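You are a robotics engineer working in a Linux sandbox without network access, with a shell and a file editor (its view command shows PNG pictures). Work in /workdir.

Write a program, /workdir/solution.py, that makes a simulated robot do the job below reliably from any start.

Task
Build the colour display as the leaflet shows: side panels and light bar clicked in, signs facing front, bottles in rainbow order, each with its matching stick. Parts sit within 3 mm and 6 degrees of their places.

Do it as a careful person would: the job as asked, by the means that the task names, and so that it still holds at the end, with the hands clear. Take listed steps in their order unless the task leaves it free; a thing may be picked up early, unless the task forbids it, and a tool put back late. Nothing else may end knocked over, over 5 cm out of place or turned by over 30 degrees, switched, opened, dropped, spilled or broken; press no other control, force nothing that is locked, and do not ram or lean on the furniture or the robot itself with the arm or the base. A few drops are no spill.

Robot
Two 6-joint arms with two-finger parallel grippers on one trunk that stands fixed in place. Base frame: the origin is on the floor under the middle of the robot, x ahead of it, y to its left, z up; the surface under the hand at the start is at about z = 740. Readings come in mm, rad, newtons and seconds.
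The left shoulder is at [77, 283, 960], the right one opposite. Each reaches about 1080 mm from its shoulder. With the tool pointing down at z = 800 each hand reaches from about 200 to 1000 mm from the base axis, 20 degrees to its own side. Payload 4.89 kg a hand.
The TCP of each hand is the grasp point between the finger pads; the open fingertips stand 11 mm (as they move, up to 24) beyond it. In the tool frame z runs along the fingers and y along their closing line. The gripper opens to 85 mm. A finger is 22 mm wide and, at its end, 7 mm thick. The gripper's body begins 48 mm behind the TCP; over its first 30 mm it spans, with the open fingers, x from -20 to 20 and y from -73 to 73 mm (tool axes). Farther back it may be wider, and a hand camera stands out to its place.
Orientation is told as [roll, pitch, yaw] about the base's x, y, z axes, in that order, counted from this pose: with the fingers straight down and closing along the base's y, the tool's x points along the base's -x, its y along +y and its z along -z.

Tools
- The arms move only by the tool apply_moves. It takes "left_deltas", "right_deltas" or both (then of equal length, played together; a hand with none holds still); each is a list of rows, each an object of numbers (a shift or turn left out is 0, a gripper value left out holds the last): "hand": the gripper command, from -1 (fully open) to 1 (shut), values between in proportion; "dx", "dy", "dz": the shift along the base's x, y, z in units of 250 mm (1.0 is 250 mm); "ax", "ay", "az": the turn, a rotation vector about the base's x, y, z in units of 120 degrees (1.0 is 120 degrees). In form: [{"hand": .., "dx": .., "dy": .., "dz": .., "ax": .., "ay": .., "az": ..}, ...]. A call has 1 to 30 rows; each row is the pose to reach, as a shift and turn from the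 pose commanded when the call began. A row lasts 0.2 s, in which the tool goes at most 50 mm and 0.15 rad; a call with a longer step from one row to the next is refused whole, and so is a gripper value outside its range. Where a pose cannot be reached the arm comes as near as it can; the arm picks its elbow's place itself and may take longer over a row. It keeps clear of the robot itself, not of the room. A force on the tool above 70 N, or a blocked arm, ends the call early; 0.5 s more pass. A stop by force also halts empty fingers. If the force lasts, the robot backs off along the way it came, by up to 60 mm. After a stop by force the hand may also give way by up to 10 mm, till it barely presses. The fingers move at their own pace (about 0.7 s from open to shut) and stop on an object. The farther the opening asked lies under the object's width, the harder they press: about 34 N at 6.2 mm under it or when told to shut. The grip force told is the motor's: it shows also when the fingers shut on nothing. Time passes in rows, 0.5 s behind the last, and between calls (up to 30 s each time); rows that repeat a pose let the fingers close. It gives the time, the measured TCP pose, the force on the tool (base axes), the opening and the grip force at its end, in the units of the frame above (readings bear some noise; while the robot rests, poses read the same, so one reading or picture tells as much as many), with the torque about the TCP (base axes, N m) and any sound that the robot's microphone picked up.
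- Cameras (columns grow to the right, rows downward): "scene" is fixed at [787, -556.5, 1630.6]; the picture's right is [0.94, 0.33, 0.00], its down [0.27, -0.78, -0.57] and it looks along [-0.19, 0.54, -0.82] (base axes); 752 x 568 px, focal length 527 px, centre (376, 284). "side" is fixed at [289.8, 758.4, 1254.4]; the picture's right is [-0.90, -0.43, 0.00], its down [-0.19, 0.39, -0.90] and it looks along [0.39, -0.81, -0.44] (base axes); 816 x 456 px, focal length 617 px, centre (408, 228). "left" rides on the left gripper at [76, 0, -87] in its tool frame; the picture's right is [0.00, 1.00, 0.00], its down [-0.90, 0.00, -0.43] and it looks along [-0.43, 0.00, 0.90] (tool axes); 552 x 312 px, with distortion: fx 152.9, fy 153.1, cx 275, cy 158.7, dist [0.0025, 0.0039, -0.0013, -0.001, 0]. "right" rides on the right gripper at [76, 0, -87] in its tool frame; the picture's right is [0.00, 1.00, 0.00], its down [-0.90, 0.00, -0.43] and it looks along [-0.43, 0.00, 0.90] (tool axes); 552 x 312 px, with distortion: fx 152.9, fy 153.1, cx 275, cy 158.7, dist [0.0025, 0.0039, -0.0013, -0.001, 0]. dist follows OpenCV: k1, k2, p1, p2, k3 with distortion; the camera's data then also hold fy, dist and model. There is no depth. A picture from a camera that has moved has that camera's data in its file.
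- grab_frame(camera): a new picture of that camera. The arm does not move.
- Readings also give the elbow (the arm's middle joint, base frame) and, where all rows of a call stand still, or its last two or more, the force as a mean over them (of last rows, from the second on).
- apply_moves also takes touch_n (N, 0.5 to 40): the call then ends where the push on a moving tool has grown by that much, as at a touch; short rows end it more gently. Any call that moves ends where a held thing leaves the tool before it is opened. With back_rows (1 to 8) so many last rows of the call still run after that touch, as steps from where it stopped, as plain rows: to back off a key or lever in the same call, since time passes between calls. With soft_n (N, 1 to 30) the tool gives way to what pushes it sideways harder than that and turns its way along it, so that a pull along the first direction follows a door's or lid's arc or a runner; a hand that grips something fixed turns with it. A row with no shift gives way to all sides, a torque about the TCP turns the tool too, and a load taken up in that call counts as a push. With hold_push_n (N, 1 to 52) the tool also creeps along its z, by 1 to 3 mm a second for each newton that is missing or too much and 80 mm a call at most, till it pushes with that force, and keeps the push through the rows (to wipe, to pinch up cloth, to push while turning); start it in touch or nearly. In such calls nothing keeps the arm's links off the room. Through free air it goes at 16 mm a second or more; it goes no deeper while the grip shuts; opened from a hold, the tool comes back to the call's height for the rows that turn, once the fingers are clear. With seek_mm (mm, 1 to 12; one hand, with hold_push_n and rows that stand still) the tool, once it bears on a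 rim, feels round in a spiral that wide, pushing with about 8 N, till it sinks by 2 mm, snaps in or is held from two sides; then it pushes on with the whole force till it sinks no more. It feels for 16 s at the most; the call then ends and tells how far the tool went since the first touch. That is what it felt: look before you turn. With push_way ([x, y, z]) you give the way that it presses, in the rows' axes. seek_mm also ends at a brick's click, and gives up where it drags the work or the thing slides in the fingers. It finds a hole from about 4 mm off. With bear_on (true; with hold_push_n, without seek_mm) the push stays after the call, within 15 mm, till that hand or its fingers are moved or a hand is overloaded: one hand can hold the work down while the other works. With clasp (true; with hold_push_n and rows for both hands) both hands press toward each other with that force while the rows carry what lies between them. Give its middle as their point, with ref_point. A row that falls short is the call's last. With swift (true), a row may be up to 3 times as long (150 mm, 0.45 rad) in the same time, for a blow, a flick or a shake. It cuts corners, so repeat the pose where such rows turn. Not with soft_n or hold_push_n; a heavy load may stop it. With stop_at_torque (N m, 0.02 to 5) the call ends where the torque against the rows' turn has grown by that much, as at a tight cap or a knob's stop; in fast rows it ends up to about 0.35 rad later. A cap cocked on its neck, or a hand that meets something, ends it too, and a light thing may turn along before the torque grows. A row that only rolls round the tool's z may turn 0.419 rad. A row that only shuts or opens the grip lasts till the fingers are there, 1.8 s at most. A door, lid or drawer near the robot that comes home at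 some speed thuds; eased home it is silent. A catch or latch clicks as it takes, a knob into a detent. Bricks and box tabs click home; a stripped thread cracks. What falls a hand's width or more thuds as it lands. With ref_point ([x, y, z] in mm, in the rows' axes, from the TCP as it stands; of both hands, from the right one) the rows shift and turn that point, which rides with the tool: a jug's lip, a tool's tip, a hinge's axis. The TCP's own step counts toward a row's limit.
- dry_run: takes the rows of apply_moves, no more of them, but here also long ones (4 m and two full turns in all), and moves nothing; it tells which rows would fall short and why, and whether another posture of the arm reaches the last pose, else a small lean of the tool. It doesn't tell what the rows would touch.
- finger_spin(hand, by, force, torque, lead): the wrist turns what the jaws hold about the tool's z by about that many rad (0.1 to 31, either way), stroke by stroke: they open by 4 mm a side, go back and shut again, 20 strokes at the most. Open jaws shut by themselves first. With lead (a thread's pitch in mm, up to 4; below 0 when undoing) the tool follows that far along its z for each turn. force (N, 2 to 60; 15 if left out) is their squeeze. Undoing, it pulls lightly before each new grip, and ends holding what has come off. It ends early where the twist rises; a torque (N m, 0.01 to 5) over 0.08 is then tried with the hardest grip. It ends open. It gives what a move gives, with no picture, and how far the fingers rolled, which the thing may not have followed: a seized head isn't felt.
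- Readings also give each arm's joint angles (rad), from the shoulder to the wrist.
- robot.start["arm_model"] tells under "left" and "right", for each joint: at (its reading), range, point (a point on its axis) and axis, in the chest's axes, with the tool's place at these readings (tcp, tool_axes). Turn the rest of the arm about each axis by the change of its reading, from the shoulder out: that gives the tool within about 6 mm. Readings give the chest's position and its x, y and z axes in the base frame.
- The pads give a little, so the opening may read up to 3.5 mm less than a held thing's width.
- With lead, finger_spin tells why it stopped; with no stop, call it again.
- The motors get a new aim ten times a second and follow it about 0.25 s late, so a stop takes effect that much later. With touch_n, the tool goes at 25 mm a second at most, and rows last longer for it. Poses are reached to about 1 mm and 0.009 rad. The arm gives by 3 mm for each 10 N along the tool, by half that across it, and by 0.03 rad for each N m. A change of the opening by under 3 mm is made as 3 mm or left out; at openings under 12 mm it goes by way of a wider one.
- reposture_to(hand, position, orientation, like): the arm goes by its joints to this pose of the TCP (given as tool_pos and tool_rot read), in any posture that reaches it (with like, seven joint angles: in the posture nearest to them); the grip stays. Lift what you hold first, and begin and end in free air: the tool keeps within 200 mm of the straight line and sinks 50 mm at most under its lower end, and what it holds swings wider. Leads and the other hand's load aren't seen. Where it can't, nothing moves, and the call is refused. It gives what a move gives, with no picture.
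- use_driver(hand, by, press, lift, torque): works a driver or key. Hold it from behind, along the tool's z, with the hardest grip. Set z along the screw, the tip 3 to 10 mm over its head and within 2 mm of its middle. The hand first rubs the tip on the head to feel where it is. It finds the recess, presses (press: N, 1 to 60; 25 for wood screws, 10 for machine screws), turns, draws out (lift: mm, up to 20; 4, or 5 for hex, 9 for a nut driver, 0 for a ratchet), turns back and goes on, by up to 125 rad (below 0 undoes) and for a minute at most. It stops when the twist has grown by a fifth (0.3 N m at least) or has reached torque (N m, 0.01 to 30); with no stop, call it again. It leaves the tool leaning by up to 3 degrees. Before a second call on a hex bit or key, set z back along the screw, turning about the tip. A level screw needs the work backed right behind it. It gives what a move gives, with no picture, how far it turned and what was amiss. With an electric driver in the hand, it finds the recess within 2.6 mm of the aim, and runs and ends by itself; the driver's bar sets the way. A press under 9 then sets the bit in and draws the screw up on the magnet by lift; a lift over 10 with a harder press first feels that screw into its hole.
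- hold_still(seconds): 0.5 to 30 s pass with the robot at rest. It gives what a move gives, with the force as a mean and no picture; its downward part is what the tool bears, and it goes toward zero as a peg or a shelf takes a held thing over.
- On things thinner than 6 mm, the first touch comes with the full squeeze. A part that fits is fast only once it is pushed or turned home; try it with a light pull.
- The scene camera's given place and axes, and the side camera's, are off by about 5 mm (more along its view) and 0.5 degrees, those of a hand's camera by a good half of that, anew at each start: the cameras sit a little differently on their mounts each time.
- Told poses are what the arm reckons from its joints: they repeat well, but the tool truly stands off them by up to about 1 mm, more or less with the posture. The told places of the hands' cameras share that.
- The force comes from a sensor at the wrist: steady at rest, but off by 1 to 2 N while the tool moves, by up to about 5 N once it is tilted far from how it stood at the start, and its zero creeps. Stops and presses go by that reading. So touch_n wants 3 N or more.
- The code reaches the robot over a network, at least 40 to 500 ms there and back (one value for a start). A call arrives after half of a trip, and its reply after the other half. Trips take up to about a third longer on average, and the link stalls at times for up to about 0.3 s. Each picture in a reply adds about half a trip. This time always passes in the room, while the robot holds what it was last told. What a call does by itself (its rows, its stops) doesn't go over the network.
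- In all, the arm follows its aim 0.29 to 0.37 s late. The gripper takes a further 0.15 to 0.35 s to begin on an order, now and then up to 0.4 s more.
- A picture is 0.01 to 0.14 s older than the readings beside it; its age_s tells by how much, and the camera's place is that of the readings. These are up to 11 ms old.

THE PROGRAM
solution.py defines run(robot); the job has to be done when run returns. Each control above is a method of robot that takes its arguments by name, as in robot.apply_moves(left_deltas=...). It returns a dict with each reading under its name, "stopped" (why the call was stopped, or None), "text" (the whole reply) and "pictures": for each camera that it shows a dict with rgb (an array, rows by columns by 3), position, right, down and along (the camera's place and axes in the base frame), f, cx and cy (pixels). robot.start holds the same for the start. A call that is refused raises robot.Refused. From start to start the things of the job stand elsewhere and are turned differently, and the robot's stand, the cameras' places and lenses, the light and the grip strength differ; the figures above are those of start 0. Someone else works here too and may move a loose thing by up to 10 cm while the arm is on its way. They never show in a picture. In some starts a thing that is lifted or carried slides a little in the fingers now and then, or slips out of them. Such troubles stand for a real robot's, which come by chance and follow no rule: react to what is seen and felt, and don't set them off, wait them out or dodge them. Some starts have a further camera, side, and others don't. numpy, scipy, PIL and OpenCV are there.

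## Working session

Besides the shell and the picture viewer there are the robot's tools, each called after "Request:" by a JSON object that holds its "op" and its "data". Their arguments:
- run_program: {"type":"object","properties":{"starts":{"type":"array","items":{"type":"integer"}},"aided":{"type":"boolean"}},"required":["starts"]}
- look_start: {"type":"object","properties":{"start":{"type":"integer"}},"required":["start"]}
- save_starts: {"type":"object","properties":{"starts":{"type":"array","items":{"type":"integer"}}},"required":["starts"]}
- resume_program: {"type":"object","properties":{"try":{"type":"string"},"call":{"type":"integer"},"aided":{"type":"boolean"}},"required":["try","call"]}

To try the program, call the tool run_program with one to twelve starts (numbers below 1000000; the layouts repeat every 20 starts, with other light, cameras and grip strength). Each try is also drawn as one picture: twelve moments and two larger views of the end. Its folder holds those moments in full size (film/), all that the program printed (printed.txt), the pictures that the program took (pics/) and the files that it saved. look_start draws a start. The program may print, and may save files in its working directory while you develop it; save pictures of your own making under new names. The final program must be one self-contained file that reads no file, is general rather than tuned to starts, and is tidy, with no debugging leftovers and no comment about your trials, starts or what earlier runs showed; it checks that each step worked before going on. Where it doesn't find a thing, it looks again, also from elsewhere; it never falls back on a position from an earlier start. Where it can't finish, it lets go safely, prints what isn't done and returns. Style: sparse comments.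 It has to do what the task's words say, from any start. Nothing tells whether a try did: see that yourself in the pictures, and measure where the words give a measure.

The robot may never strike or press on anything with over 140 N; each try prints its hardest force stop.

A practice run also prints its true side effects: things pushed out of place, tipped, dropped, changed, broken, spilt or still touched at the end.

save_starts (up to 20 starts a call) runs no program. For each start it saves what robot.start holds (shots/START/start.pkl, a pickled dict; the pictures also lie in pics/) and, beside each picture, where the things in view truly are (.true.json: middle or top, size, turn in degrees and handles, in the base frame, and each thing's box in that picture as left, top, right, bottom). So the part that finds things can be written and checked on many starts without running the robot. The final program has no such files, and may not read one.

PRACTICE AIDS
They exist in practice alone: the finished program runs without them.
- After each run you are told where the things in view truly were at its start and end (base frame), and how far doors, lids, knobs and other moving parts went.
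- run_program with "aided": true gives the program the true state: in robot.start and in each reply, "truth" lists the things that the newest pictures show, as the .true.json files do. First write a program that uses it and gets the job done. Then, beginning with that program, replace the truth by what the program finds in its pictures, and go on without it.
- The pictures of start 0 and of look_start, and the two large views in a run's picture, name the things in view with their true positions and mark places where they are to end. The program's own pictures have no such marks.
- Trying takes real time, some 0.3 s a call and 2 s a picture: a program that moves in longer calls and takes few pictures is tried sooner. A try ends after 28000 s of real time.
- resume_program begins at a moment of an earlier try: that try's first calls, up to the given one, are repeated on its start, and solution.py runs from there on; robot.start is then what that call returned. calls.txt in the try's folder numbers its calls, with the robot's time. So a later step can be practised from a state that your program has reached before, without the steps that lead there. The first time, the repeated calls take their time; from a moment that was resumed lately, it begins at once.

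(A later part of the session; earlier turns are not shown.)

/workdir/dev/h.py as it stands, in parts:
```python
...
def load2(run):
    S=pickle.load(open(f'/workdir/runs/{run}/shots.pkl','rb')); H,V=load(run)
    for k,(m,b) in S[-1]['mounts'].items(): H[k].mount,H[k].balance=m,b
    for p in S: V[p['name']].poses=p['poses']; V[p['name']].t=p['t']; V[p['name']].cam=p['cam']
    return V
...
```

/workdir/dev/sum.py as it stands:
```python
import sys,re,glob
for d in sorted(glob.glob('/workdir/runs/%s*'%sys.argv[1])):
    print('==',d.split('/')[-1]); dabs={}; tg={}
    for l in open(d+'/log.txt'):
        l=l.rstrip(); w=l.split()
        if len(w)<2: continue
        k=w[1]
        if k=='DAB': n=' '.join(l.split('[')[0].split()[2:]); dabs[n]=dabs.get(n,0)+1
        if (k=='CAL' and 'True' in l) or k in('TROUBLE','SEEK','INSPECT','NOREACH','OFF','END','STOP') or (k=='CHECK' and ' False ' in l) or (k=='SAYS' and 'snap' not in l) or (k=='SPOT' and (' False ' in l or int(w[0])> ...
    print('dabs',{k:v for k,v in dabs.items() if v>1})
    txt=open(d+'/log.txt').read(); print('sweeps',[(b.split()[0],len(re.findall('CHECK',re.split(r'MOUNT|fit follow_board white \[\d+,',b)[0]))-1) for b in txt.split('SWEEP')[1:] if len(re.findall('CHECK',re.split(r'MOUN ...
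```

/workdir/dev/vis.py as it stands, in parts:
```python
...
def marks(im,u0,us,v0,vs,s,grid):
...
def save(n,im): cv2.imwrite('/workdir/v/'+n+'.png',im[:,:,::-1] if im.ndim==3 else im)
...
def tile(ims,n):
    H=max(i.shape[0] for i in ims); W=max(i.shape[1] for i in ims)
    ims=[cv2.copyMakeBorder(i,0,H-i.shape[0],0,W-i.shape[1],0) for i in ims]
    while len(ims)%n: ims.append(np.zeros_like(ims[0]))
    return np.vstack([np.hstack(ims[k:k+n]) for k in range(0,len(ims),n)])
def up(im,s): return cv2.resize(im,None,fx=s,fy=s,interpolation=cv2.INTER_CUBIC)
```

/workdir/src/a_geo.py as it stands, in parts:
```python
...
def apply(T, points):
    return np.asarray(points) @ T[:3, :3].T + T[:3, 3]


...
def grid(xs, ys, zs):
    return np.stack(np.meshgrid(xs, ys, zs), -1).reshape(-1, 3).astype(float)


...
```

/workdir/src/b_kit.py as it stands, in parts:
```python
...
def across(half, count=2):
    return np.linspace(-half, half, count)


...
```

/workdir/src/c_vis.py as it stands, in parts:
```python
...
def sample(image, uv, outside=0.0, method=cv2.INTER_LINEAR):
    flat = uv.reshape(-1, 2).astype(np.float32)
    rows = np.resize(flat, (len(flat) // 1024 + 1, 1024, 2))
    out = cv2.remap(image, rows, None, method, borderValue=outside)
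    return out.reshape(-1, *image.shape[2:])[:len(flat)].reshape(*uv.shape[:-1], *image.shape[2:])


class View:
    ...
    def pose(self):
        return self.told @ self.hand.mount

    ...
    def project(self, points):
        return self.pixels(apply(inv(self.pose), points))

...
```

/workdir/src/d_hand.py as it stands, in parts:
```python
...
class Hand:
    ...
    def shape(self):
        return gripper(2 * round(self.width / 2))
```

Request:
{"op": "run_program", "data": {"starts": [1,5,12,6], "aided": true}}

```text
start 1: the program ran to its end; ended at 1020 s after 608 calls; force stops 0; side effects: none; picture: runs/017_start1/film.png
truly, at the start (base frame, mm): upper display shelf middle [829.0, -50.0, 756.0], turned -90.0 degrees; header sign middle [845.0, -328.0, 809.0], turned -90.0 degrees; red tester bottle middle [707.0, 160.0, 784.0], turned -115.0 degrees; orange tester bottle middle [642.0, 240.0, 784.0], turned -78.0 degrees; yellow tester bottle middle [707.0, 215.0, 784.0], turned -91.0 degrees; red tester stick middle [630.0, -383.0, 788.0], turned -90.0 degrees; orange tester stick middle [680.0, -314.0, 788.0], turned -90.0 degrees; yellow tester stick middle [630.0, -245.0, 788.0], turned -90.0 degrees; green tester bottle middle [642.0, 295.0, 784.0], turned -104.0 degrees; blue tester bottle middle [707.0, 270.0, 784.0], turned -67.0 degrees; purple tester bottle middle [642.0, 135.0, 784.0], turned -80.0 degrees; pink tester bottle middle [642.0, 185.0, 784.0], turned -93.0 degrees; green tester stick middle [630.0, -337.0, 788.0], turned -90.0 degrees; blue tester stick middle [680.0, -268.0, 788.0], turned -90.0 degrees; purple tester stick middle [680.0, -360.0, 788.0], turned -90.0 degrees; pink tester stick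 middle [630.0, -291.0, 788.0], turned -90.0 degrees
truly, at the end (base frame, mm): upper display shelf middle [737.0, -50.0, 830.0], turned -90.0 degrees; header sign middle [756.0, -50.0, 885.0], turned -90.0 degrees; red tester bottle middle [728.0, 32.0, 863.0], turned -114.0 degrees; orange tester bottle middle [727.0, -38.0, 863.0], turned -78.0 degrees; yellow tester bottle middle [728.0, -109.0, 863.0], turned -91.0 degrees; red tester stick middle [729.0, -1.0, 868.0], turned -90.0 degrees; orange tester stick middle [730.0, -71.0, 868.0], turned -90.0 degrees; yellow tester stick middle [729.0, -141.0, 868.0], turned -90.0 degrees; green tester bottle middle [671.0, 66.0, 791.0], turned -104.0 degrees; blue tester bottle middle [672.0, -3.0, 791.0], turned -66.0 degrees; purple tester bottle middle [671.0, -73.0, 791.0], turned -79.0 degrees; pink tester bottle middle [672.0, -143.0, 791.0], turned -93.0 degrees; green tester stick middle [672.0, 34.0, 795.0], turned -90.0 degrees; blue tester stick middle [674.0, -36.0, 795.0], turned -90.0 degrees; purple tester stick middle [674.0, -106.0, 795.0], turned -90.0 degrees; pink tester stick middle [672.0, -176.0, 795.0], turned -90.0 degrees
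The display is built.

start 5: the program ran to its end; ended at 1578 s after 920 calls; force stops 0; side effects: none; picture: runs/017_start5/film.png
truly, at the start (base frame, mm): upper display shelf middle [729.0, -50.0, 756.0], turned -90.0 degrees; header sign middle [745.0, -328.0, 809.0], turned -90.0 degrees; red tester bottle middle [607.0, 160.0, 784.0], turned -115.0 degrees; orange tester bottle middle [542.0, 240.0, 784.0], turned -78.0 degrees; yellow tester bottle middle [607.0, 215.0, 784.0], turned -91.0 degrees; red tester stick middle [530.0, -383.0, 788.0], turned -90.0 degrees; orange tester stick middle [580.0, -314.0, 788.0], turned -90.0 degrees; yellow tester stick middle [530.0, -245.0, 788.0], turned -90.0 degrees; green tester bottle middle [542.0, 295.0, 784.0], turned -104.0 degrees; blue tester bottle middle [607.0, 270.0, 784.0], turned -67.0 degrees; purple tester bottle middle [542.0, 135.0, 784.0], turned -80.0 degrees; pink tester bottle middle [542.0, 185.0, 784.0], turned -93.0 degrees; green tester stick middle [530.0, -337.0, 788.0], turned -90.0 degrees; blue tester stick middle [580.0, -268.0, 788.0], turned -90.0 degrees; purple tester stick middle [580.0, -360.0, 788.0], turned -90.0 degrees; pink tester stick middle [530.0, -291.0, 788.0], turned -90.0 degrees
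truly, at the end (base frame, mm): upper display shelf middle [638.0, -50.0, 830.0], turned -90.0 degrees; header sign middle [657.0, -50.0, 885.0], turned -90.0 degrees; red tester bottle middle [629.0, 31.0, 863.0], turned -116.0 degrees; orange tester bottle middle [628.0, -38.0, 863.0], turned -78.0 degrees; yellow tester bottle middle [628.0, -109.0, 863.0], turned -91.0 degrees; red tester stick middle [630.0, -1.0, 868.0], turned -90.0 degrees; orange tester stick middle [630.0, -71.0, 868.0], turned -91.0 degrees; yellow tester stick middle [630.0, -141.0, 868.0], turned -90.0 degrees; green tester bottle middle [571.0, 66.0, 791.0], turned -105.0 degrees; blue tester bottle middle [572.0, -4.0, 791.0], turned -68.0 degrees; purple tester bottle middle [572.0, -74.0, 791.0], turned -80.0 degrees; pink tester bottle middle [572.0, -144.0, 791.0], turned -94.0 degrees; green tester stick middle [573.0, 34.0, 795.0], turned -90.0 degrees; blue tester stick middle [574.0, -37.0, 795.0], turned -90.0 degrees; purple tester stick middle [573.0, -107.0, 795.0], turned -90.0 degrees; pink tester stick middle [573.0, -177.0, 795.0], turned -90.0 degrees
light bar: it left the fingers
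light bar: the fingers didn't get it
light bar: the fingers didn't get it
light bar: the fingers didn't get it
light bar: the fingers didn't get it
light bar: the fingers didn't get it
light bar: the fingers didn't get it
front sign: it left the fingers
front sign: it lies where the fingers can't get at it
front sign: it lies where the fingers can't get at it
front sign: it lies where the fingers can't get at it
front sign: it lies where the fingers can't get at it
front sign: it lies where the fingers can't get at it
light bar: the fingers didn't get it
light bar: the fingers didn't get it
light bar: the fingers didn't get it
light bar: the fingers didn't get it
light bar: the fingers didn't get it
light bar: the fingers didn't get it
light bar: the fingers didn't get it
front sign: it lies where the fingers can't get at it
front sign: it lies where the fingers can't get at it
front sign: it lies where the fingers can't get at it
front sign: it lies where the fingers can't get at it
front sign: it lies where the fingers can't get at it
front sign: it lies where the fingers can't get at it
front sign: it lies where the fingers can't get at it
light bar: the fingers didn't get it
light bar: the fingers didn't get it
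light bar: the fingers didn't get it
light bar: the fingers didn't get it
light bar: the fingers didn't get it
light bar: the fingers didn't get it
light bar: the fingers didn't get it
front sign: it lies where the fingers can't get at it
front sign: it lies where the fingers can't get at it
front sign: it lies where the fingers can't get at it
front sign: it lies where the fingers can't get at it
front sign: it lies where the fingers can't get at it
front sign: it lies where the fingers can't get at it
front sign: it lies where the fingers can't get at it
Not done: light bar, blue stick, front sign

start 12: the program ran to its end; ended at 1032 s after 611 calls; force stops 0; side effects: none; picture: runs/017_start12/film.png
truly, at the start (base frame, mm): upper display shelf middle [829.0, -100.0, 756.0], turned -90.0 degrees; header sign middle [845.0, -378.0, 809.0], turned -90.0 degrees; red tester bottle middle [707.0, 110.0, 784.0], turned -115.0 degrees; orange tester bottle middle [642.0, 190.0, 784.0], turned -78.0 degrees; yellow tester bottle middle [707.0, 165.0, 784.0], turned -91.0 degrees; red tester stick middle [630.0, -433.0, 788.0], turned -90.0 degrees; orange tester stick middle [680.0, -364.0, 788.0], turned -90.0 degrees; yellow tester stick middle [630.0, -295.0, 788.0], turned -90.0 degrees; green tester bottle middle [642.0, 245.0, 784.0], turned -104.0 degrees; blue tester bottle middle [707.0, 220.0, 784.0], turned -67.0 degrees; purple tester bottle middle [642.0, 85.0, 784.0], turned -80.0 degrees; pink tester bottle middle [642.0, 135.0, 784.0], turned -93.0 degrees; green tester stick middle [630.0, -387.0, 788.0], turned -90.0 degrees; blue tester stick middle [680.0, -318.0, 788.0], turned -90.0 degrees; purple tester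 stick middle [680.0, -410.0, 788.0], turned -90.0 degrees; pink tester stick middle [630.0, -341.0, 788.0], turned -90.0 degrees
truly, at the end (base frame, mm): upper display shelf middle [737.0, -100.0, 830.0], turned -90.0 degrees; header sign middle [756.0, -101.0, 885.0], turned -90.0 degrees; red tester bottle middle [728.0, -18.0, 863.0], turned -115.0 degrees; orange tester bottle middle [728.0, -89.0, 863.0], turned -78.0 degrees; yellow tester bottle middle [728.0, -159.0, 863.0], turned -92.0 degrees; red tester stick middle [731.0, -51.0, 868.0], turned -90.0 degrees; orange tester stick middle [731.0, -121.0, 868.0], turned -90.0 degrees; yellow tester stick middle [729.0, -191.0, 868.0], turned -90.0 degrees; green tester bottle middle [671.0, 16.0, 791.0], turned -104.0 degrees; blue tester bottle middle [671.0, -53.0, 791.0], turned -66.0 degrees; purple tester bottle middle [671.0, -123.0, 791.0], turned -80.0 degrees; pink tester bottle middle [670.0, -194.0, 791.0], turned -94.0 degrees; green tester stick middle [672.0, -16.0, 795.0], turned -90.0 degrees; blue tester stick middle [672.0, -87.0, 795.0], turned -90.0 degrees; purple tester stick middle [672.0, -156.0, 795.0], turned -90.0 degrees; pink tester stick middle [672.0, -226.0, 795.0], turned -90.0 degrees
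Not done: orange stick

start 6: the program ran to its end; ended at 934 s after 550 calls; force stops 0; side effects: none; picture: runs/017_start6/film.png
truly, at the start (base frame, mm): upper display shelf middle [729.0, -150.0, 756.0], turned -90.0 degrees; header sign middle [745.0, -428.0, 809.0], turned -90.0 degrees; red tester bottle middle [607.0, 60.0, 784.0], turned -115.0 degrees; orange tester bottle middle [542.0, 140.0, 784.0], turned -78.0 degrees; yellow tester bottle middle [607.0, 115.0, 784.0], turned -91.0 degrees; red tester stick middle [530.0, -483.0, 788.0], turned -90.0 degrees; orange tester stick middle [580.0, -414.0, 788.0], turned -90.0 degrees; yellow tester stick middle [530.0, -345.0, 788.0], turned -90.0 degrees; green tester bottle middle [542.0, 195.0, 784.0], turned -104.0 degrees; blue tester bottle middle [607.0, 170.0, 784.0], turned -67.0 degrees; purple tester bottle middle [542.0, 35.0, 784.0], turned -80.0 degrees; pink tester bottle middle [542.0, 85.0, 784.0], turned -93.0 degrees; green tester stick middle [530.0, -437.0, 788.0], turned -90.0 degrees; blue tester stick middle [580.0, -368.0, 788.0], turned -90.0 degrees; purple tester stick middle [580.0, -460.0, 788.0], turned -90.0 degrees; pink tester stick middle [530.0, -391.0, 788.0], turned -90.0 degrees
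truly, at the end (base frame, mm): upper display shelf middle [637.0, -150.0, 830.0], turned -90.0 degrees; header sign middle [656.0, -150.0, 885.0], turned -90.0 degrees; red tester bottle middle [628.0, -69.0, 863.0], turned -116.0 degrees; orange tester bottle middle [629.0, -139.0, 863.0], turned -79.0 degrees; yellow tester bottle middle [628.0, -209.0, 863.0], turned -91.0 degrees; red tester stick middle [629.0, -102.0, 868.0], turned -90.0 degrees; orange tester stick middle [629.0, -171.0, 868.0], turned -90.0 degrees; yellow tester stick middle [629.0, -242.0, 868.0], turned -90.0 degrees; green tester bottle middle [572.0, -33.0, 791.0], turned -104.0 degrees; blue tester bottle middle [572.0, -103.0, 791.0], turned -67.0 degrees; purple tester bottle middle [572.0, -173.0, 791.0], turned -79.0 degrees; pink tester bottle middle [571.0, -243.0, 791.0], turned -94.0 degrees; green tester stick middle [573.0, -66.0, 795.0], turned -90.0 degrees; blue tester stick middle [573.0, -136.0, 795.0], turned -90.0 degrees; purple tester stick middle [572.0, -206.0, 795.0], turned -90.0 degrees; pink tester stick middle [572.0, -276.0, 795.0], turned -90.0 degrees
The display is built.
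```

```bash
cd /workdir && python3 dev/sum.py 017 | awk '{k=$0; sub(/^[0-9]+ /,"",k); k=substr(k,1,40); if(c[k]++<2) print}' | cut -c1-200
```

```text
== 017_start1
1020 END {'blue stick': 3, 'purple stick': 3}
dabs {}
sweeps [('red', 3), ('red', 3), ('purple', 0)] 11
== 017_start12
122 OFF right [792.3 220.2 890.5 0. -10. -0. ] [ -7.49 -36.62 -0.09] [ 0. -0. 0.]
174 INSPECT right side panel [ -3.9 0.2 71.7 -0.1 -10.6 -0. ]
262 STOP right [-0.1 -0.7 0.4] [-0.01 0.25 12.52]
1032 END {'red stick': 3, 'orange stick': 3}
dabs {'right side panel': 10, 'pink bottle': 3, 'front sign': 9}
sweeps [('red', 3), ('orange', 0), ('orange', 0)] 10
== 017_start5
179 INSPECT right side panel [-1.8 -0.2 81.3 -0.6 -8.6 0.2]
244 SAYS right stopped in row 4 (right hand): the held thing left the tool; the commanded pose is now the measured one
244 TROUBLE Failed: it left the fingers ['attempt', 'mount', 'shift', 'play', 'read']
263 TROUBLE Failed: the fingers didn't get it ['attempt', 'mount', 'take', 'close_on']
282 TROUBLE Failed: the fingers didn't get it ['attempt', 'mount', 'take', 'close_on']
984 SAYS right stopped in row 8 (right hand): the held thing left the tool; the commanded pose is now the measured one
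984 TROUBLE Failed: it left the fingers ['attempt', 'mount', 'put', 'travel', 'follow', 'play', 'read']
996 SEEK front sign
1006 SPOT front sign True [ -6.4 -277. 4.8 176.7 86.6 177.4]
1016 TROUBLE Failed: it lies where the fingers can't get at it ['attempt', 'mount', 'take', 'take_fallen']
1027 TROUBLE Failed: it lies where the fingers can't get at it ['attempt', 'mount', 'take', 'take_fallen']
1578 END {'blue stick': 3}
dabs {'right side panel': 10, 'yellow bottle': 3}
sweeps [('orange', 0), ('purple', 0), ('blue', 0), ('blue', 0)] 10
== 017_start6
224 STOP right [0.6 0.4 0.6] [ 0.19 -0.14 11.98]
934 END {}
dabs {'red bottle': 2, 'front sign': 2}
sweeps [('purple', 3), ('pink', 2)] 8
```

View /workdir/runs/017_start5/film.png

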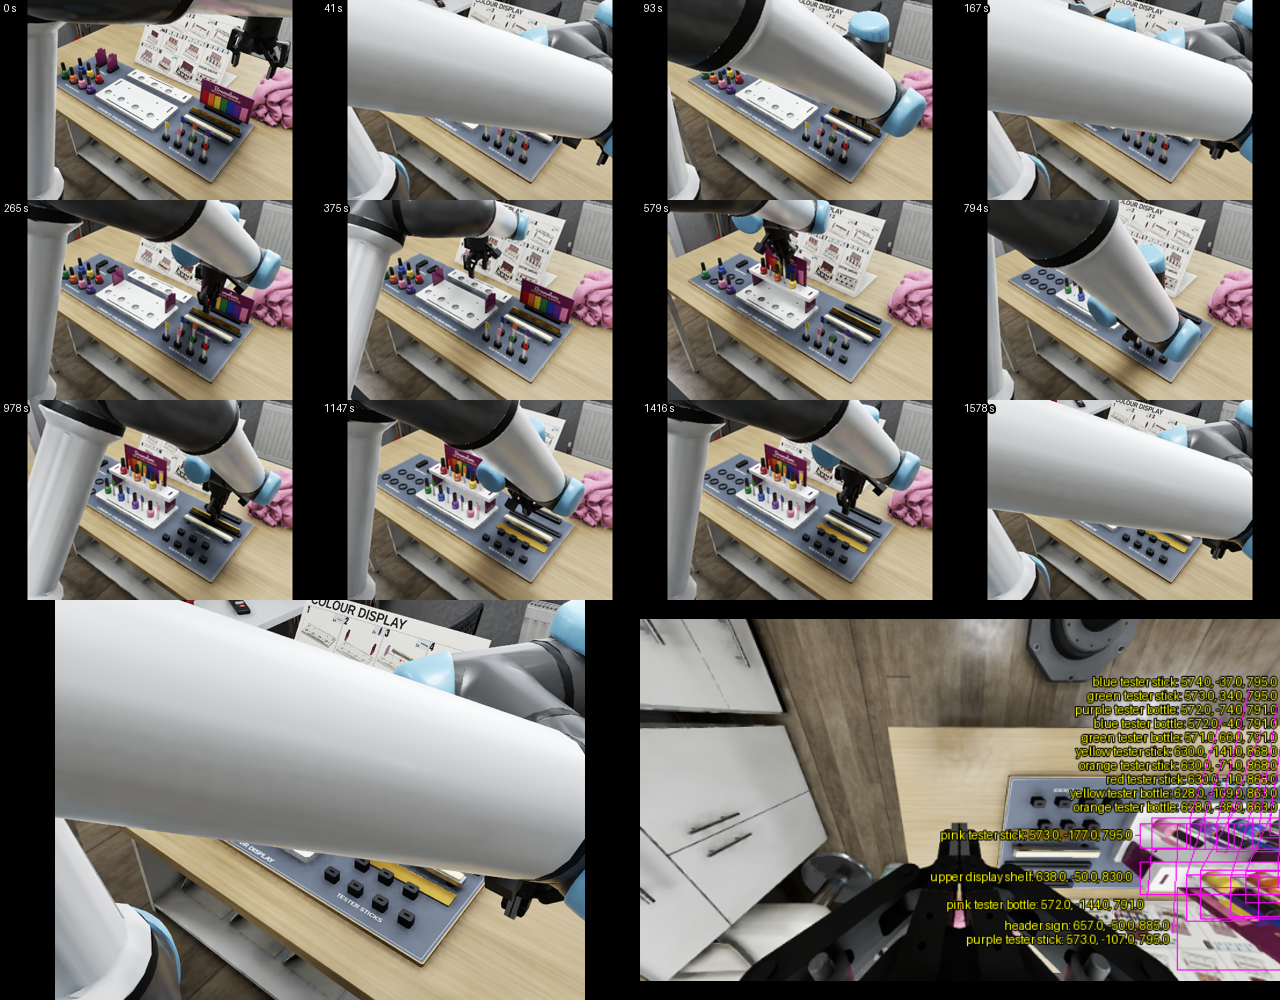

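```bash
cd /workdir && awk '$1>=228 && $1<=290' runs/017_start5/log.txt | cut -c1-190 | sed 's/  */ /g'; grep -n -A3 -B3 "^ *1[23][0-9] " runs/017_start5/calls.txt | head -5; awk '$1>=970 && $1<=1020' runs/017_start5/log.txt | cut -c1-190 | sed 's/  */ /g'
```

```text
237 fit follow_board white [33, 34] [ 0.3 -0.5 -0.5 0. 0. 0.1] 0.96
237 fit measure cream [33, 34] [-1.8 1.9 -0.2 -0.2 -0.3 -0.4] 0.74
242 GRIP right light bar 18.0 [ 41.2 -276.6 2.8 -0.2 -0.3 -0.2] [ 0.1 -0. 35. 0.3 -0.2 90. ] 
244 SAYS right stopped in row 4 (right hand): the held thing left the tool; the commanded pose is now the measured one
244 TROUBLE <run_path>.Failed: it left the fingers ['attempt', 'mount', 'shift', 'play', 'read']
246 MOUNT light bar [ 41.4 -276.2 23.2 0.2 -0.5 -0.3]
256 fit follow_board white [35, 36] [ 0.2 0.3 -0.4 0. -0. -0. ] 0.96
256 fit measure cream [35, 36] [-1.5 0.5 -1. 0.6 2. 0.6] 0.63
263 TROUBLE <run_path>.Failed: the fingers didn't get it ['attempt', 'mount', 'take', 'close_on']
265 MOUNT light bar [ 39.8 -275.7 22.1 0.6 2. 0.3]
275 fit follow_board white [37, 38] [-0. -0. 0. 0. -0. -0.] 0.97
275 fit measure cream [37, 38] [ 0.5 0.4 -0.8 0.3 1.9 -0.1] 0.56
282 TROUBLE <run_path>.Failed: the fingers didn't get it ['attempt', 'mount', 'take', 'close_on']
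284 MOUNT light bar [ 40.3 -275.3 21.4 0.3 1.9 0.2]
117-117 232.1 s apply_moves
118-118 232.2 s grab_frame
119-119 236.9 s apply_moves
120:120 237.0 s grab_frame
121:121 238.5 s apply_moves
974 fit follow_board white [124, 125] [ 0.1 -0.3 -0. 0. 0. -0. ] 0.44
974 fit measure gold [124, 125] [-2. 0.4 -0.8 0.1 0.4 0.9] 0.82
980 GRIP right front sign 4.0 [ 90.6 -277.3 0.7 0.1 0.4 0. ] [-0.1 0. 45.5 -0.4 0.1 90. ] 
984 SAYS right stopped in row 8 (right hand): the held thing left the tool; the commanded pose is now the measured one
984 TROUBLE <run_path>.Failed: it left the fingers ['attempt', 'mount', 'put', 'travel', 'follow', 'play', 'read']
986 MOUNT front sign [ -51.4 -242.2 36.4 -0.3 -0.4 -0.3]
996 fit follow_board white [126, 127] [-0. 0.2 -0.3 -0. 0. 0.1] 0.96
996 fit measure gold [126, 127] [ 2. 1.4 0. 0.1 -0.9 -1.5] 0.09
996 SEEK front sign
1006 search [([603.0, -317.0, 751.0, 0.0, -0.0, 1.0], 0.58), ([603.0, -334.0, 751.0, 0.0, -0.0, 2.0], 0.57), ([600.0, -301.0, 751.0, 0.0, -0.0, 5.0], 0.45)]
1006 fit measure gold [128, 129, 130] [-2.2 2.8 -0.2 0. 3.2 -0.1] 0.25
1006 fit measure gold [128, 129, 130] [-2.3 -1.1 -0.2 -0.1 3.1 -1.1] 0.24
1006 search [([589.0, -316.0, 765.0, -174.0, 65.0, -176.0], 0.76), ([590.0, -317.0, 762.0, 168.0, -69.0, 8.0], 0.75), ([622.0, -319.0, 752.0, 10.0, 74.0, -173.0], 0.73)]
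1006 fit spot gold [128, 129, 130] [ 8.9 -11.1 7.8 -4.4 -21.2 2.9] 0.77
1006 fit spot gold [128, 129, 130] [-7.1 10.3 6. 5.6 17.3 4.3] 0.76
1006 fit spot gold [128, 129, 130] [ 0.4 8.9 2. -4.1 12.7 -2.8] 0.77
1006 fit spot gold [128, 129, 130] [ -0.5 -9.5 3. 5. -11.1 -4. ] 0.77
1006 SPOT front sign True [ -6.4 -277. 4.8 176.7 86.6 177.4] 
1006 MOUNT front sign [ -6.4 -277. 4.8 176.7 86.6 177.4]
1016 fit measure gold [131, 132, 133] [ 1.3 -0.2 0.2 0.1 -1.3 -0.2] 0.72
1016 TROUBLE <run_path>.Failed: it lies where the fingers can't get at it ['attempt', 'mount', 'take', 'take_fallen']
1018 MOUNT front sign [ -6.3 -277.2 3.5 -179.3 87.9 -178.7]
```

```bash
cd /workdir && for r in 017_start1 017_start12 017_start5 017_start6; do echo == $r; awk '/SWEEP/{s=1} /MOUNT/{s=0} s' runs/$r/log.txt | grep -E "SWEEP|CHECK" | grep -E "stick|header" | sed -E 's/ +/ /g; s/ stick//; s/ERR \[[^]]*\] //; s/True //; s/CHECK //' | awk '/SWEEP/{printf "\n%s %s:",$1,$3; n=$3; next} $2==n{ $1="";$2=""; printf "%s |",$0}' | sed -E 's/\[ ?[-0-9.]+ [-0-9.]+ [-0-9.]+ /[/g'; echo; done
```

```text
== 017_start1

446 header:  sign [0.1 -0.1 0.1] tilt 0/0.2 |
450 red:  [0.5 6. -0. ] tilt 6/6.1 |  [0.4 6.2 -0. ] tilt 6/6.3 |  [6.1 -0.1 -0. ] tilt 6/6.2 |  [0.2 6. -0. ] tilt 6/6.0 |
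512 red:  [0.6 6.1 -0. ] tilt 6/6.2 |  [5.9 -0.2 -0. ] tilt 6/6.0 |  [0.4 6. -0. ] tilt 6/6.1 |  [0.2 6. -0. ] tilt 6/6.0 |
572 orange:  [-0.5 6.1 0. ] tilt 6/6.1 |  [-0.3 -0.1 -0. ] tilt 1/0.3 |
589 yellow:  [-0.5 6.1 0. ] tilt 6/6.1 |  [-0.3 0.3 0. ] tilt 1/0.4 |
825 green:  [0. 5.9 0. ] tilt 6/5.9 |  [0. -0.3 -0. ] tilt 0/0.3 |
849 blue:  [0. 5.7 -0. ] tilt 6/5.7 |  [0.4 0.4 0. ] tilt 3/0.6 |
875 purple:  [-0.3 5.9 -0. ] tilt 6/5.9 |  [0.3 0.5 0. ] tilt 3/0.6 |
892 pink:  [0.2 5.6 -0. ] tilt 6/5.6 |  [0.1 -0. 0. ] tilt 0/0.1 |
942 red:  [-0.7 5.2 0. ] tilt 4/5.2 |  [-0. 0. 0.] tilt 1/0.1 |  [-0.4 -0.1 0. ] tilt 1/0.3 |
983 purple:  [0.3 0.8 0. ] tilt 3/0.9 |  [-0.2 1.7 -0.1] tilt 3/1.7 |
== 017_start12

503 header:  sign [0. 0.1 0.2] tilt 0/0.1 |
508 red:  [5.7 -0.1 -0. ] tilt 6/5.7 |  [-0.1 6.1 -0. ] tilt 6/6.0 |  [0.1 6.4 -0. ] tilt 6/6.3 |  [0.3 0.2 -0. ] tilt 2/0.4 |
558 orange:  [-0.7 6.2 -0. ] tilt 6/6.2 |  [0.2 0.6 -0. ] tilt 2/0.6 |
574 yellow:  [-0.9 5.8 0. ] tilt 6/5.8 |  [-0.1 0.3 0. ] tilt 1/0.3 |
822 green:  [-0.2 5.9 -0. ] tilt 6/5.9 |  [-0.3 -0.2 0. ] tilt 0/0.4 |
842 blue:  [0.1 5.7 -0. ] tilt 6/5.7 |  [0.2 -0.1 0. ] tilt 1/0.2 |
859 purple:  [0. 5.8 -0. ] tilt 6/5.8 |  [0. 0. 0. ] tilt 1/0.1 |
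876 pink:  [0.2 5.6 -0. ] tilt 6/5.6 |  [-0.1 0.4 0. ] tilt 1/0.4 |
966 orange:  [0.4 0.7 -0. ] tilt 3/0.8 |  [0.4 4. -0. ] tilt 3/4.1 |
996 orange:  [0.4 0.2 -0. ] tilt 3/0.5 |  [-0.1 3.9 -0. ] tilt 3/4.0 |
== 017_start5

614 header:  sign [0.1 -0. 0.1] tilt 0/0.3 |
619 red:  [0.2 6.5 -0. ] tilt 6/6.3 |  [-0. 0.1 -0. ] tilt 1/0.2 |
638 orange:  [-0.4 -0.2 0. ] tilt 0/0.5 |
640 yellow:  [-0.1 6.1 0. ] tilt 6/5.9 |  [-0.4 0.3 0. ] tilt 1/0.2 |
892 green:  [0.1 6.1 0. ] tilt 6/6.1 |  [0.4 -0. -0. ] tilt 0/0.4 |
918 blue:  [0.1 5.7 -0. ] tilt 6/5.7 |  [-0.1 1.3 0. ] tilt 3/1.3 |
944 purple:  [0.1 -0.7 0. ] tilt 0/0.7 |
946 pink:  [0.3 5.2 -0. ] tilt 6/5.3 |  [0.4 -0.3 0. ] tilt 0/0.5 |
1298 blue:  [0.2 0.9 0. ] tilt 3/1.0 |  [0.1 3.3 0. ] tilt 3/3.3 |
1542 blue:  [0.3 1. 0. ] tilt 3/1.1 |  [0.1 3. -0. ] tilt 3/3.0 |
== 017_start6

462 header:  sign [-0.3 0.2 0.1] tilt 0/0.4 |
467 red:  [-0. 6.2 -0. ] tilt 6/5.9 |  [0.2 -0.1 -0. ] tilt 0/0.5 |
485 orange:  [-0.5 6.4 0. ] tilt 6/6.0 |  [-0.4 0.2 -0. ] tilt 0/0.5 |
503 yellow:  [-0.1 6.2 0. ] tilt 6/5.8 |  [-0. 0.6 0. ] tilt 0/0.2 |
752 green:  [-0.1 6. -0. ] tilt 6/6.0 |  [-0. 0. 0. ] tilt 0/0.0 |
773 blue:  [0.1 5.8 -0. ] tilt 6/5.8 |  [0.1 -0.1 0. ] tilt 0/0.1 |
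790 purple:  [-0.3 6. -0. ] tilt 6/6.0 |  [-0.2 6. -0. ] tilt 6/6.0 |  [-0.3 5.9 -0. ] tilt 6/5.9 |  [-0.3 -0.1 0. ] tilt 0/0.3 |
838 pink:  [0.1 5.7 -0. ] tilt 6/5.7 |  [0. 5.5 -0. ] tilt 6/5.5 |  [-0.1 0.2 0. ] tilt 0/0.2 |
```

```bash
cd /workdir && cat dev/vis.py | head -30; cat > /tmp/a.py <<'E'
import sys; sys.path.insert(0,'dev')
from h import *
V=load2('017_start5')
def c(i,n,s=3,pad=30):
    v=V[i]; T=v.poses[n]; q=v.project(apply(T,PARTS[n].shape.skin)); lo=(q.min(0)-pad).clip(0).astype(int); hi=(q.max(0)+pad).astype(int)
    return up(v.rgb.clip(0,255).astype(np.uint8)[lo[1]:hi[1],lo[0]:hi[0]],s)[::-1,::-1].copy()
save('a',tile([c(35,'light bar',2),c(36,'light bar',2),c(124,'front sign',2),c(131,'front sign',2),c(132,'front sign',2),c(133,'front sign',2)],3))
E
python3 /tmp/a.py
```

```text
import numpy as np, cv2, pickle, json, glob
def Kd(p):
    return np.array([[p['f'],0,p['cx']],[0,p.get('fy',p['f']),p['cy']],[0,0,1.]]), np.array(p.get('dist',[0]*5),float)
def RC(p): return np.array([p['right'],p['down'],p['along']],float), np.array(p['position'],float)
def proj(p,X):
    X=np.asarray(X,float); R,C=RC(p); K,d=Kd(p)
    c=(X-C)@R.T; x=c[...,0]/c[...,2]; y=c[...,1]/c[...,2]; r2=x*x+y*y
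    s=1+d[0]*r2+d[1]*r2*r2+d[4]*r2**3
    xd=x*s+2*d[2]*x*y+d[3]*(r2+2*x*x); yd=y*s+d[2]*(r2+2*y*y)+2*d[3]*x*y
    uv=np.stack([K[0,0]*xd+K[0,2],K[1,1]*yd+K[1,2]],-1); uv[c[...,2]<=0]=-1000
    return uv
def ray(p,uv):
    R,C=RC(p); K,d=Kd(p)
    n=cv2.undistortPoints(np.array(uv,float).reshape(-1,1,2),K,d).reshape(-1,2)
    v=np.c_[n,np.ones(len(n))]@R
    return C,v/np.linalg.norm(v,axis=1)[:,None]
def onz(p,uv,z):
    C,v=ray(p,uv); return C+v*((z-C[2])/v[:,2])[:,None]
def tri(obs):
    A=np.zeros((3,3));b=np.zeros(3)
    for p,uv in obs:
        C,v=ray(p,[uv]); M=np.eye(3)-np.outer(v[0],v[0]); A+=M; b+=M@C
    return np.linalg.solve(A,b)
def plane(p,o,u,v,W,H,s):
    g=np.stack(np.meshgrid(np.arange(int(W*s))/s,np.arange(int(H*s))/s),-1)
    X=np.array(o,float)+g[...,:1]*np.array(u,float)+g[...,1:]*np.array(v,float)
    uv=proj(p,X).astype(np.float32)
    return cv2.remap(p['rgb'],uv[...,0],uv[...,1],cv2.INTER_CUBIC)
def top(p,x0,x1,y0,y1,z,s=2,grid=0,O=(0,0)):
    im=plane(p,[x1+O[0],y1+O[1],z],[0,-1,0],[-1,0,0],y1-y0,x1-x0,s).copy()
```

View /workdir/v/a.png

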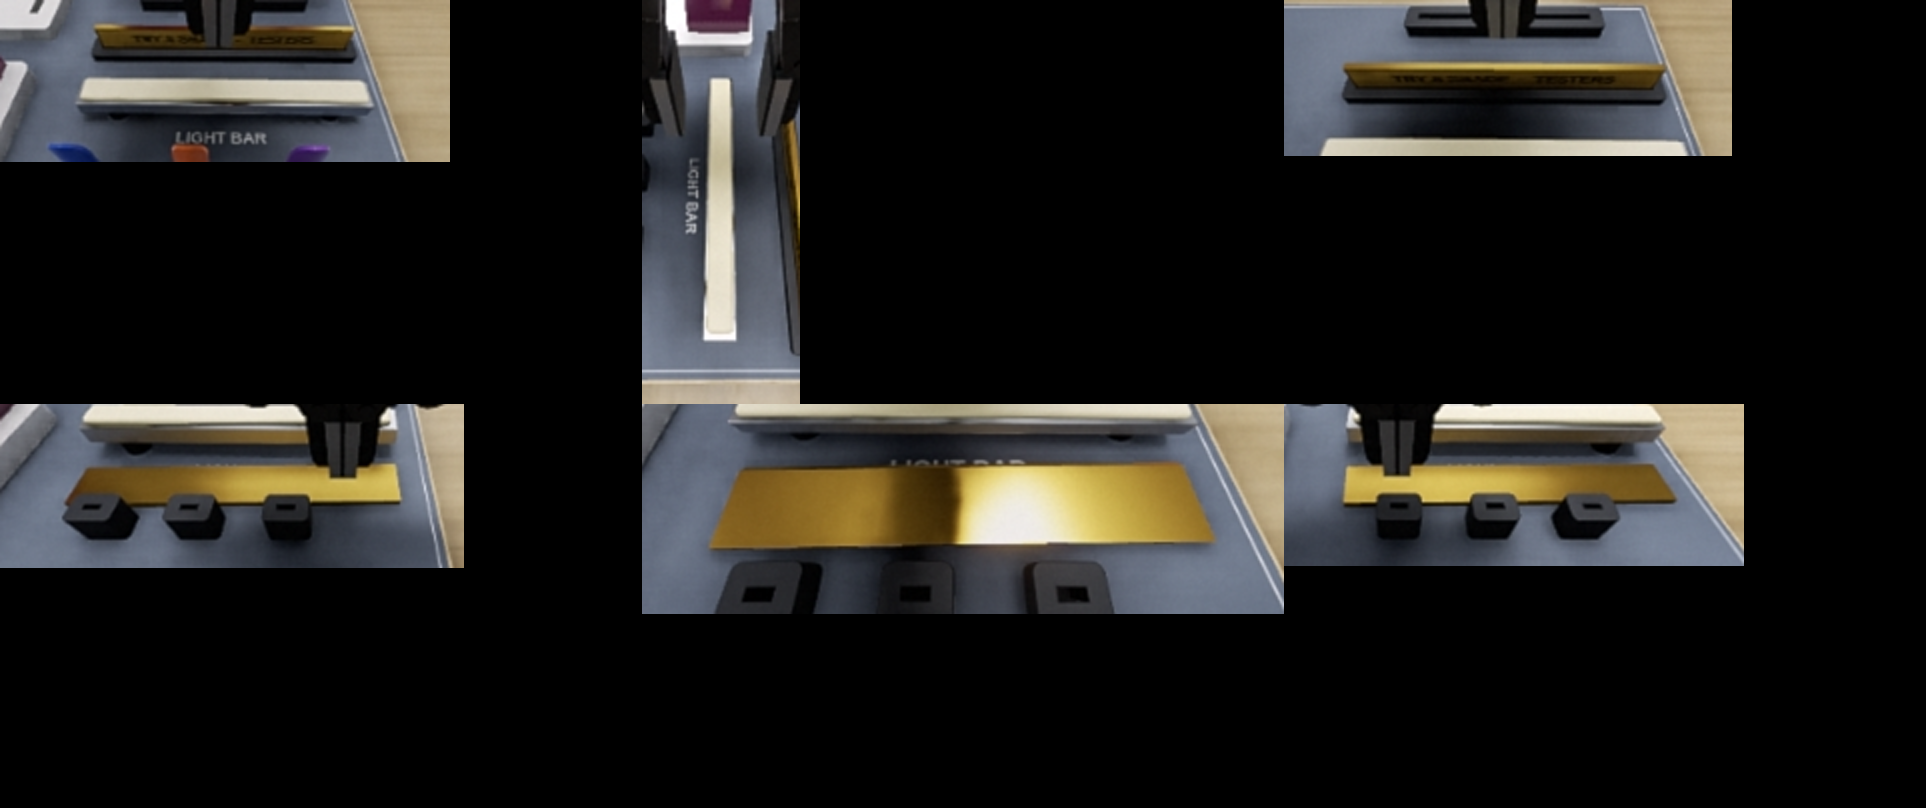

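```bash
cd /workdir && sed -n 30,60p dev/vis.py; ls runs | tr '\n' ' '; ls shots | head -3; ls v
```

```text
    im=plane(p,[x1+O[0],y1+O[1],z],[0,-1,0],[-1,0,0],y1-y0,x1-x0,s).copy()
    if grid: marks(im,y1,-1,x1,-1,s,grid)
    return im
def marks(im,u0,us,v0,vs,s,grid):
    H,W=im.shape[:2]; ov=im.copy()
    for k in range(-2000//grid,2000//grid):
        c=int(round((k*grid-u0)*us*s)); r=int(round((k*grid-v0)*vs*s))
        if 0<=c<W: cv2.line(ov,(c,0),(c,H),(0,255,0),1)
        if 0<=r<H: cv2.line(ov,(0,r),(W,r),(0,255,0),1)
    im[:]=cv2.addWeighted(im,.75,ov,.25,0)
    for k in range(-2000//grid,2000//grid):
        c=int(round((k*grid-u0)*us*s)); r=int(round((k*grid-v0)*vs*s))
        if 0<=c<W: cv2.putText(im,str(k*grid),(c+1,10),0,.35,(255,60,0),1)
        if 0<=r<H: cv2.putText(im,str(k*grid),(0,r-1),0,.35,(255,60,0),1)
def save(n,im): cv2.imwrite('/workdir/v/'+n+'.png',im[:,:,::-1] if im.ndim==3 else im)
def start(i): return pickle.load(open(f'/workdir/shots/{i}/start.pkl','rb'))
def shots(run):
    return {p['name']:p for p in pickle.load(open(glob.glob(f'/workdir/runs/{run}_*/shots.pkl')[0],'rb'))}
def pic(path):
    p=json.load(open(path[:-4]+'.json')); p['rgb']=cv2.imread(path)[:,:,::-1].copy(); return p
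def tile(ims,n):
    H=max(i.shape[0] for i in ims); W=max(i.shape[1] for i in ims)
    ims=[cv2.copyMakeBorder(i,0,H-i.shape[0],0,W-i.shape[1],0) for i in ims]
    while len(ims)%n: ims.append(np.zeros_like(ims[0]))
    return np.vstack([np.hstack(ims[k:k+n]) for k in range(0,len(ims),n)])
def up(im,s): return cv2.resize(im,None,fx=s,fy=s,interpolation=cv2.INTER_CUBIC)
002_start4 003_start4 004_start4 005_start4 006_start4 006_start5 006_start6 007_start4 008_start4 008_start5 009_start13 009_start18 009_start2 009_start9 010_start0 010_start2 011_start0 011_start1 011_start10 011_start11 011_start12 011_start14 011_start15 011_start16 011_start3 011_start5 011_start7 011_start8 014_start3 014_start4 015_start0 015_start13 015_start2 015_start9 016_start1 016_start10 016_start11 016_start12 016_start14 016_start16 016_start18 016_start19 016_start5 016_start6 016_start7 016_start8 017_start1 017_start12 017_start5 017_start6 0
1
10
a.png
b.png
sc0.png
sc12.png
sc16.png
sc4.png
sc8.png
starts.txt
```

```bash
cd /workdir && for r in 017_start5 017_start12 015_start0 017_start1; do echo == $r; grep LETGO runs/$r/log.txt | sed -E 's/ +/ /g; s/\[ /[/g; s/LETGO //' | python3 -c "
import sys,re
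for l in sys.stdin:
    a=re.findall(r'\[([^]]*)\]',l); n=l.split('[')[0].split()
    print(n[1][:3]+n[-1][:2],a[0].split()[2],end='; ')
print()"; done; grep -l "left the tool" runs/*/log.txt; grep -B1 "left the tool" runs/011*/log.txt runs/010*/log.txt| cut -c1-200; awk '$1>=140 && $1<=200' runs/017_start12/log.txt | grep -v " fit " | cut -c1-150 | sed 's/  */ /g'
```

```text
== 017_start5
rigpa -0.2; lefpa -0.5; shesh 0.3; heasi -0.7; redbo -0.2; orabo 0.; yelbo 0.7; redst 0.1; orast -0.; yelst 0.4; grebo 0.1; blubo -0.; purbo -0.3; pinbo -0.1; grest 0.1; blust -0.; purst -0.3; pinst -0.1; 
== 017_start12
rigpa 1.7; lefpa -0.1; ligba 3.8; shesh -0.2; heasi -0.1; redbo -1.1; orabo 0.; yelbo -0.; redst 0.8; orast -0.2; yelst -0.3; grebo -0.6; blubo -0.1; purbo -0.1; pinbo 0.; grest 0.4; blust -0.1; purst -0.3; pinst 0.1; frosi 3.; 
== 015_start0
rigpa -1.; lefpa -1.; ligba 0.5; shesh 0.1; heasi -0.2; redbo -0.6; orabo 0.4; yelbo 0.3; redst -0.5; orast -0.5; yelst 0.1; grebo -1.; blubo -0.; purbo 0.3; pinbo -0.6; grest -0.5; blust 0.5; purst -0.5; pinst -0.; frosi 3.3; 
== 017_start1
rigpa -0.3; lefpa -0.8; ligba 0.5; shesh 0.2; heasi -0.2; redbo -0.; orabo -0.5; yelbo 0.5; redst 0.1; orast -0.6; yelst 0.3; grebo -0.2; blubo -0.2; purbo -0.2; pinbo 0.2; grest 0.8; blust 0.1; purst -0.3; pinst -0.; frosi 2.9; 
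runs/008_start5/log.txt
runs/011_start0/log.txt
runs/017_start5/log.txt
runs/011_start0/log.txt-   in 20 header sign [ 0.1  -0.23 -0.3 ] -90.0 0 13.3 4.0
runs/011_start0/log.txt:   LOST 14.9 [ 844.9 -277.9  966.3] [ 0.   -0.23 90.18] F [ 0.   0.2 -0.9] w 0.0 25.1 stopped in row 2 (right hand): the held thing left the tool; the commanded pose is now the
141 DAB right side panel [0. 0.] [-0.4 0.3 8.9 0.2 -0. -0.3] [ 0.6 -0.2 1.1] 
143 DAB right side panel [0.6 0. ] [ 0.1 -0. 9.8 0.2 -0. -0.3] [0.3 0.1 0.4] 
146 DAB right side panel [1.2 0. ] [ 1.3 -0.4 10.2 0.2 -0.1 -0.3] [-0.6 -0.2 0.9] 
148 DAB right side panel [-1.2 0. ] [-1.5 0.4 8.6 0.3 -0. -0.3] [1.1 0.5 0.6] 
150 DAB right side panel [-0.8 -0.4] [-0.6 0.1 9.1 0.5 -0.1 -0.2] [1.1 0.3 0.6] 
153 DAB right side panel [1. 0.4] [ 0.2 -0.5 10. -0. -0. -0.2] [-0.1 -0.1 1.1] 
155 DAB right side panel [1. 0.4] [ 1.1 0.5 10.4 -0. -0.1 -0.2] [0.3 0. 1.6] 
158 DAB right side panel [-1. -0.6] [-1.6 -0.1 8.9 -0.1 -0. -0.2] [ 1.1 -0.4 0.4] 
160 DAB right side panel [-0.8 -0.8] [-1. -0.5 9.3 -0. -0. -0.2] [0.4 1.1 0.2] 
174 HELD right side panel [ -3.9 0.2 71.7 -0.1 -10.6 -0. ] 
174 INSPECT right side panel [ -3.9 0.2 71.7 -0.1 -10.6 -0. ] 
180 DAB right side panel [0. 0.] [ 0.2 0.1 2.7 -0. -0.1 -0. ] [ 0.1 -0.1 1.3] 
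182 SAYS right heard: snap
182 PRESS 24 [-4.5 -1. 23.3] [ 733.1 -228.5 828.3]
183 LETGO right side panel [ 0.7 0. 1.7 0.1 -0.2 0. ] [-0.2 0.2 5.2] 
187 CHECK right side panel True [-0.1 0.1 -0. -0. -0.4 0. ] 
187 MOUNT left side panel [105.4 300. 1.9 -0.2 -0.1 0.4]
```

```bash
cd /workdir && cat > /tmp/a.py <<'E'
import sys; sys.path.insert(0,'dev')
from h import *
from vis import marks
def topv(v,x0,x1,y0,y1,z,s=2):
    g=np.stack(np.meshgrid(x1-np.arange((x1-x0)*s)/s,y1-np.arange((y1-y0)*s)/s,[z],indexing='ij'),-1)[:,:,0]
    im=sample(v.rgb,v.project(apply(v.poses['base'],g))).clip(0,255).astype(np.uint8); im=np.ascontiguousarray((255*(im/255.)**.6).astype(np.uint8)); marks(im,y1,-1,x1,-1,s,20); return im
V=load2('017_start5')
def near(x,y,t0):
    return min([v for v in V.values() if v.t>t0],key=lambda v:norm(apply(inv(v.poses['base']),v.pose[:3,3])-(x-20,y,150)))
save('a',tile([topv(V[131],-90,170,-390,-170,16),topv(near(-20,250,680),-90,170,160,380,6)],2))
# colour of the bar's top
for r in ['017_start5','017_start1','017_start12','017_start6','015_start0','015_start2','015_start9','015_start13','014_start3','014_start4']:
    V=load2(r); T=V[23].poses['light bar']; o=[]
    for i in (18,19,20,21):
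        v=V[i]; c=sample(v.rgb,v.project(apply(T,grid(across(3,3),across(70,15),22))))*v.hand.balance
        o.append(cv2.cvtColor(np.median(c,0).astype(np.float32)[None,None],cv2.COLOR_RGB2HSV)[0,0])
    print(r,[(int(a),round(float(b),2),int(c)) for a,b,c in o])
E
python3 /tmp/a.py
```

```text
017_start5 [(53, 0.11, 253), (50, 0.09, 249), (50, 0.14, 218), (52, 0.09, 254)]
017_start1 [(56, 0.11, 252), (51, 0.11, 251), (48, 0.15, 225), (63, 0.07, 253)]
017_start12 [(49, 0.13, 253), (44, 0.06, 259), (50, 0.16, 225), (50, 0.11, 257)]
017_start6 [(66, 0.1, 251), (56, 0.11, 249), (54, 0.14, 248), (51, 0.12, 246)]
015_start0 [(46, 0.13, 233), (59, 0.08, 257), (52, 0.14, 227), (58, 0.08, 257)]
015_start2 [(332, 0.0, 254), (357, 0.0, 254), (330, 0.0, 254), (352, 0.0, 254)]
015_start9 [(49, 0.12, 218), (51, 0.11, 246), (47, 0.15, 224), (50, 0.12, 227)]
015_start13 [(49, 0.13, 245), (51, 0.1, 232), (49, 0.14, 218), (52, 0.1, 244)]
014_start3 [(44, 0.12, 259), (30, 0.06, 260), (48, 0.15, 217), (20, 0.05, 260)]
014_start4 [(44, 0.1, 256), (47, 0.09, 253), (49, 0.13, 226), (47, 0.09, 239)]
```

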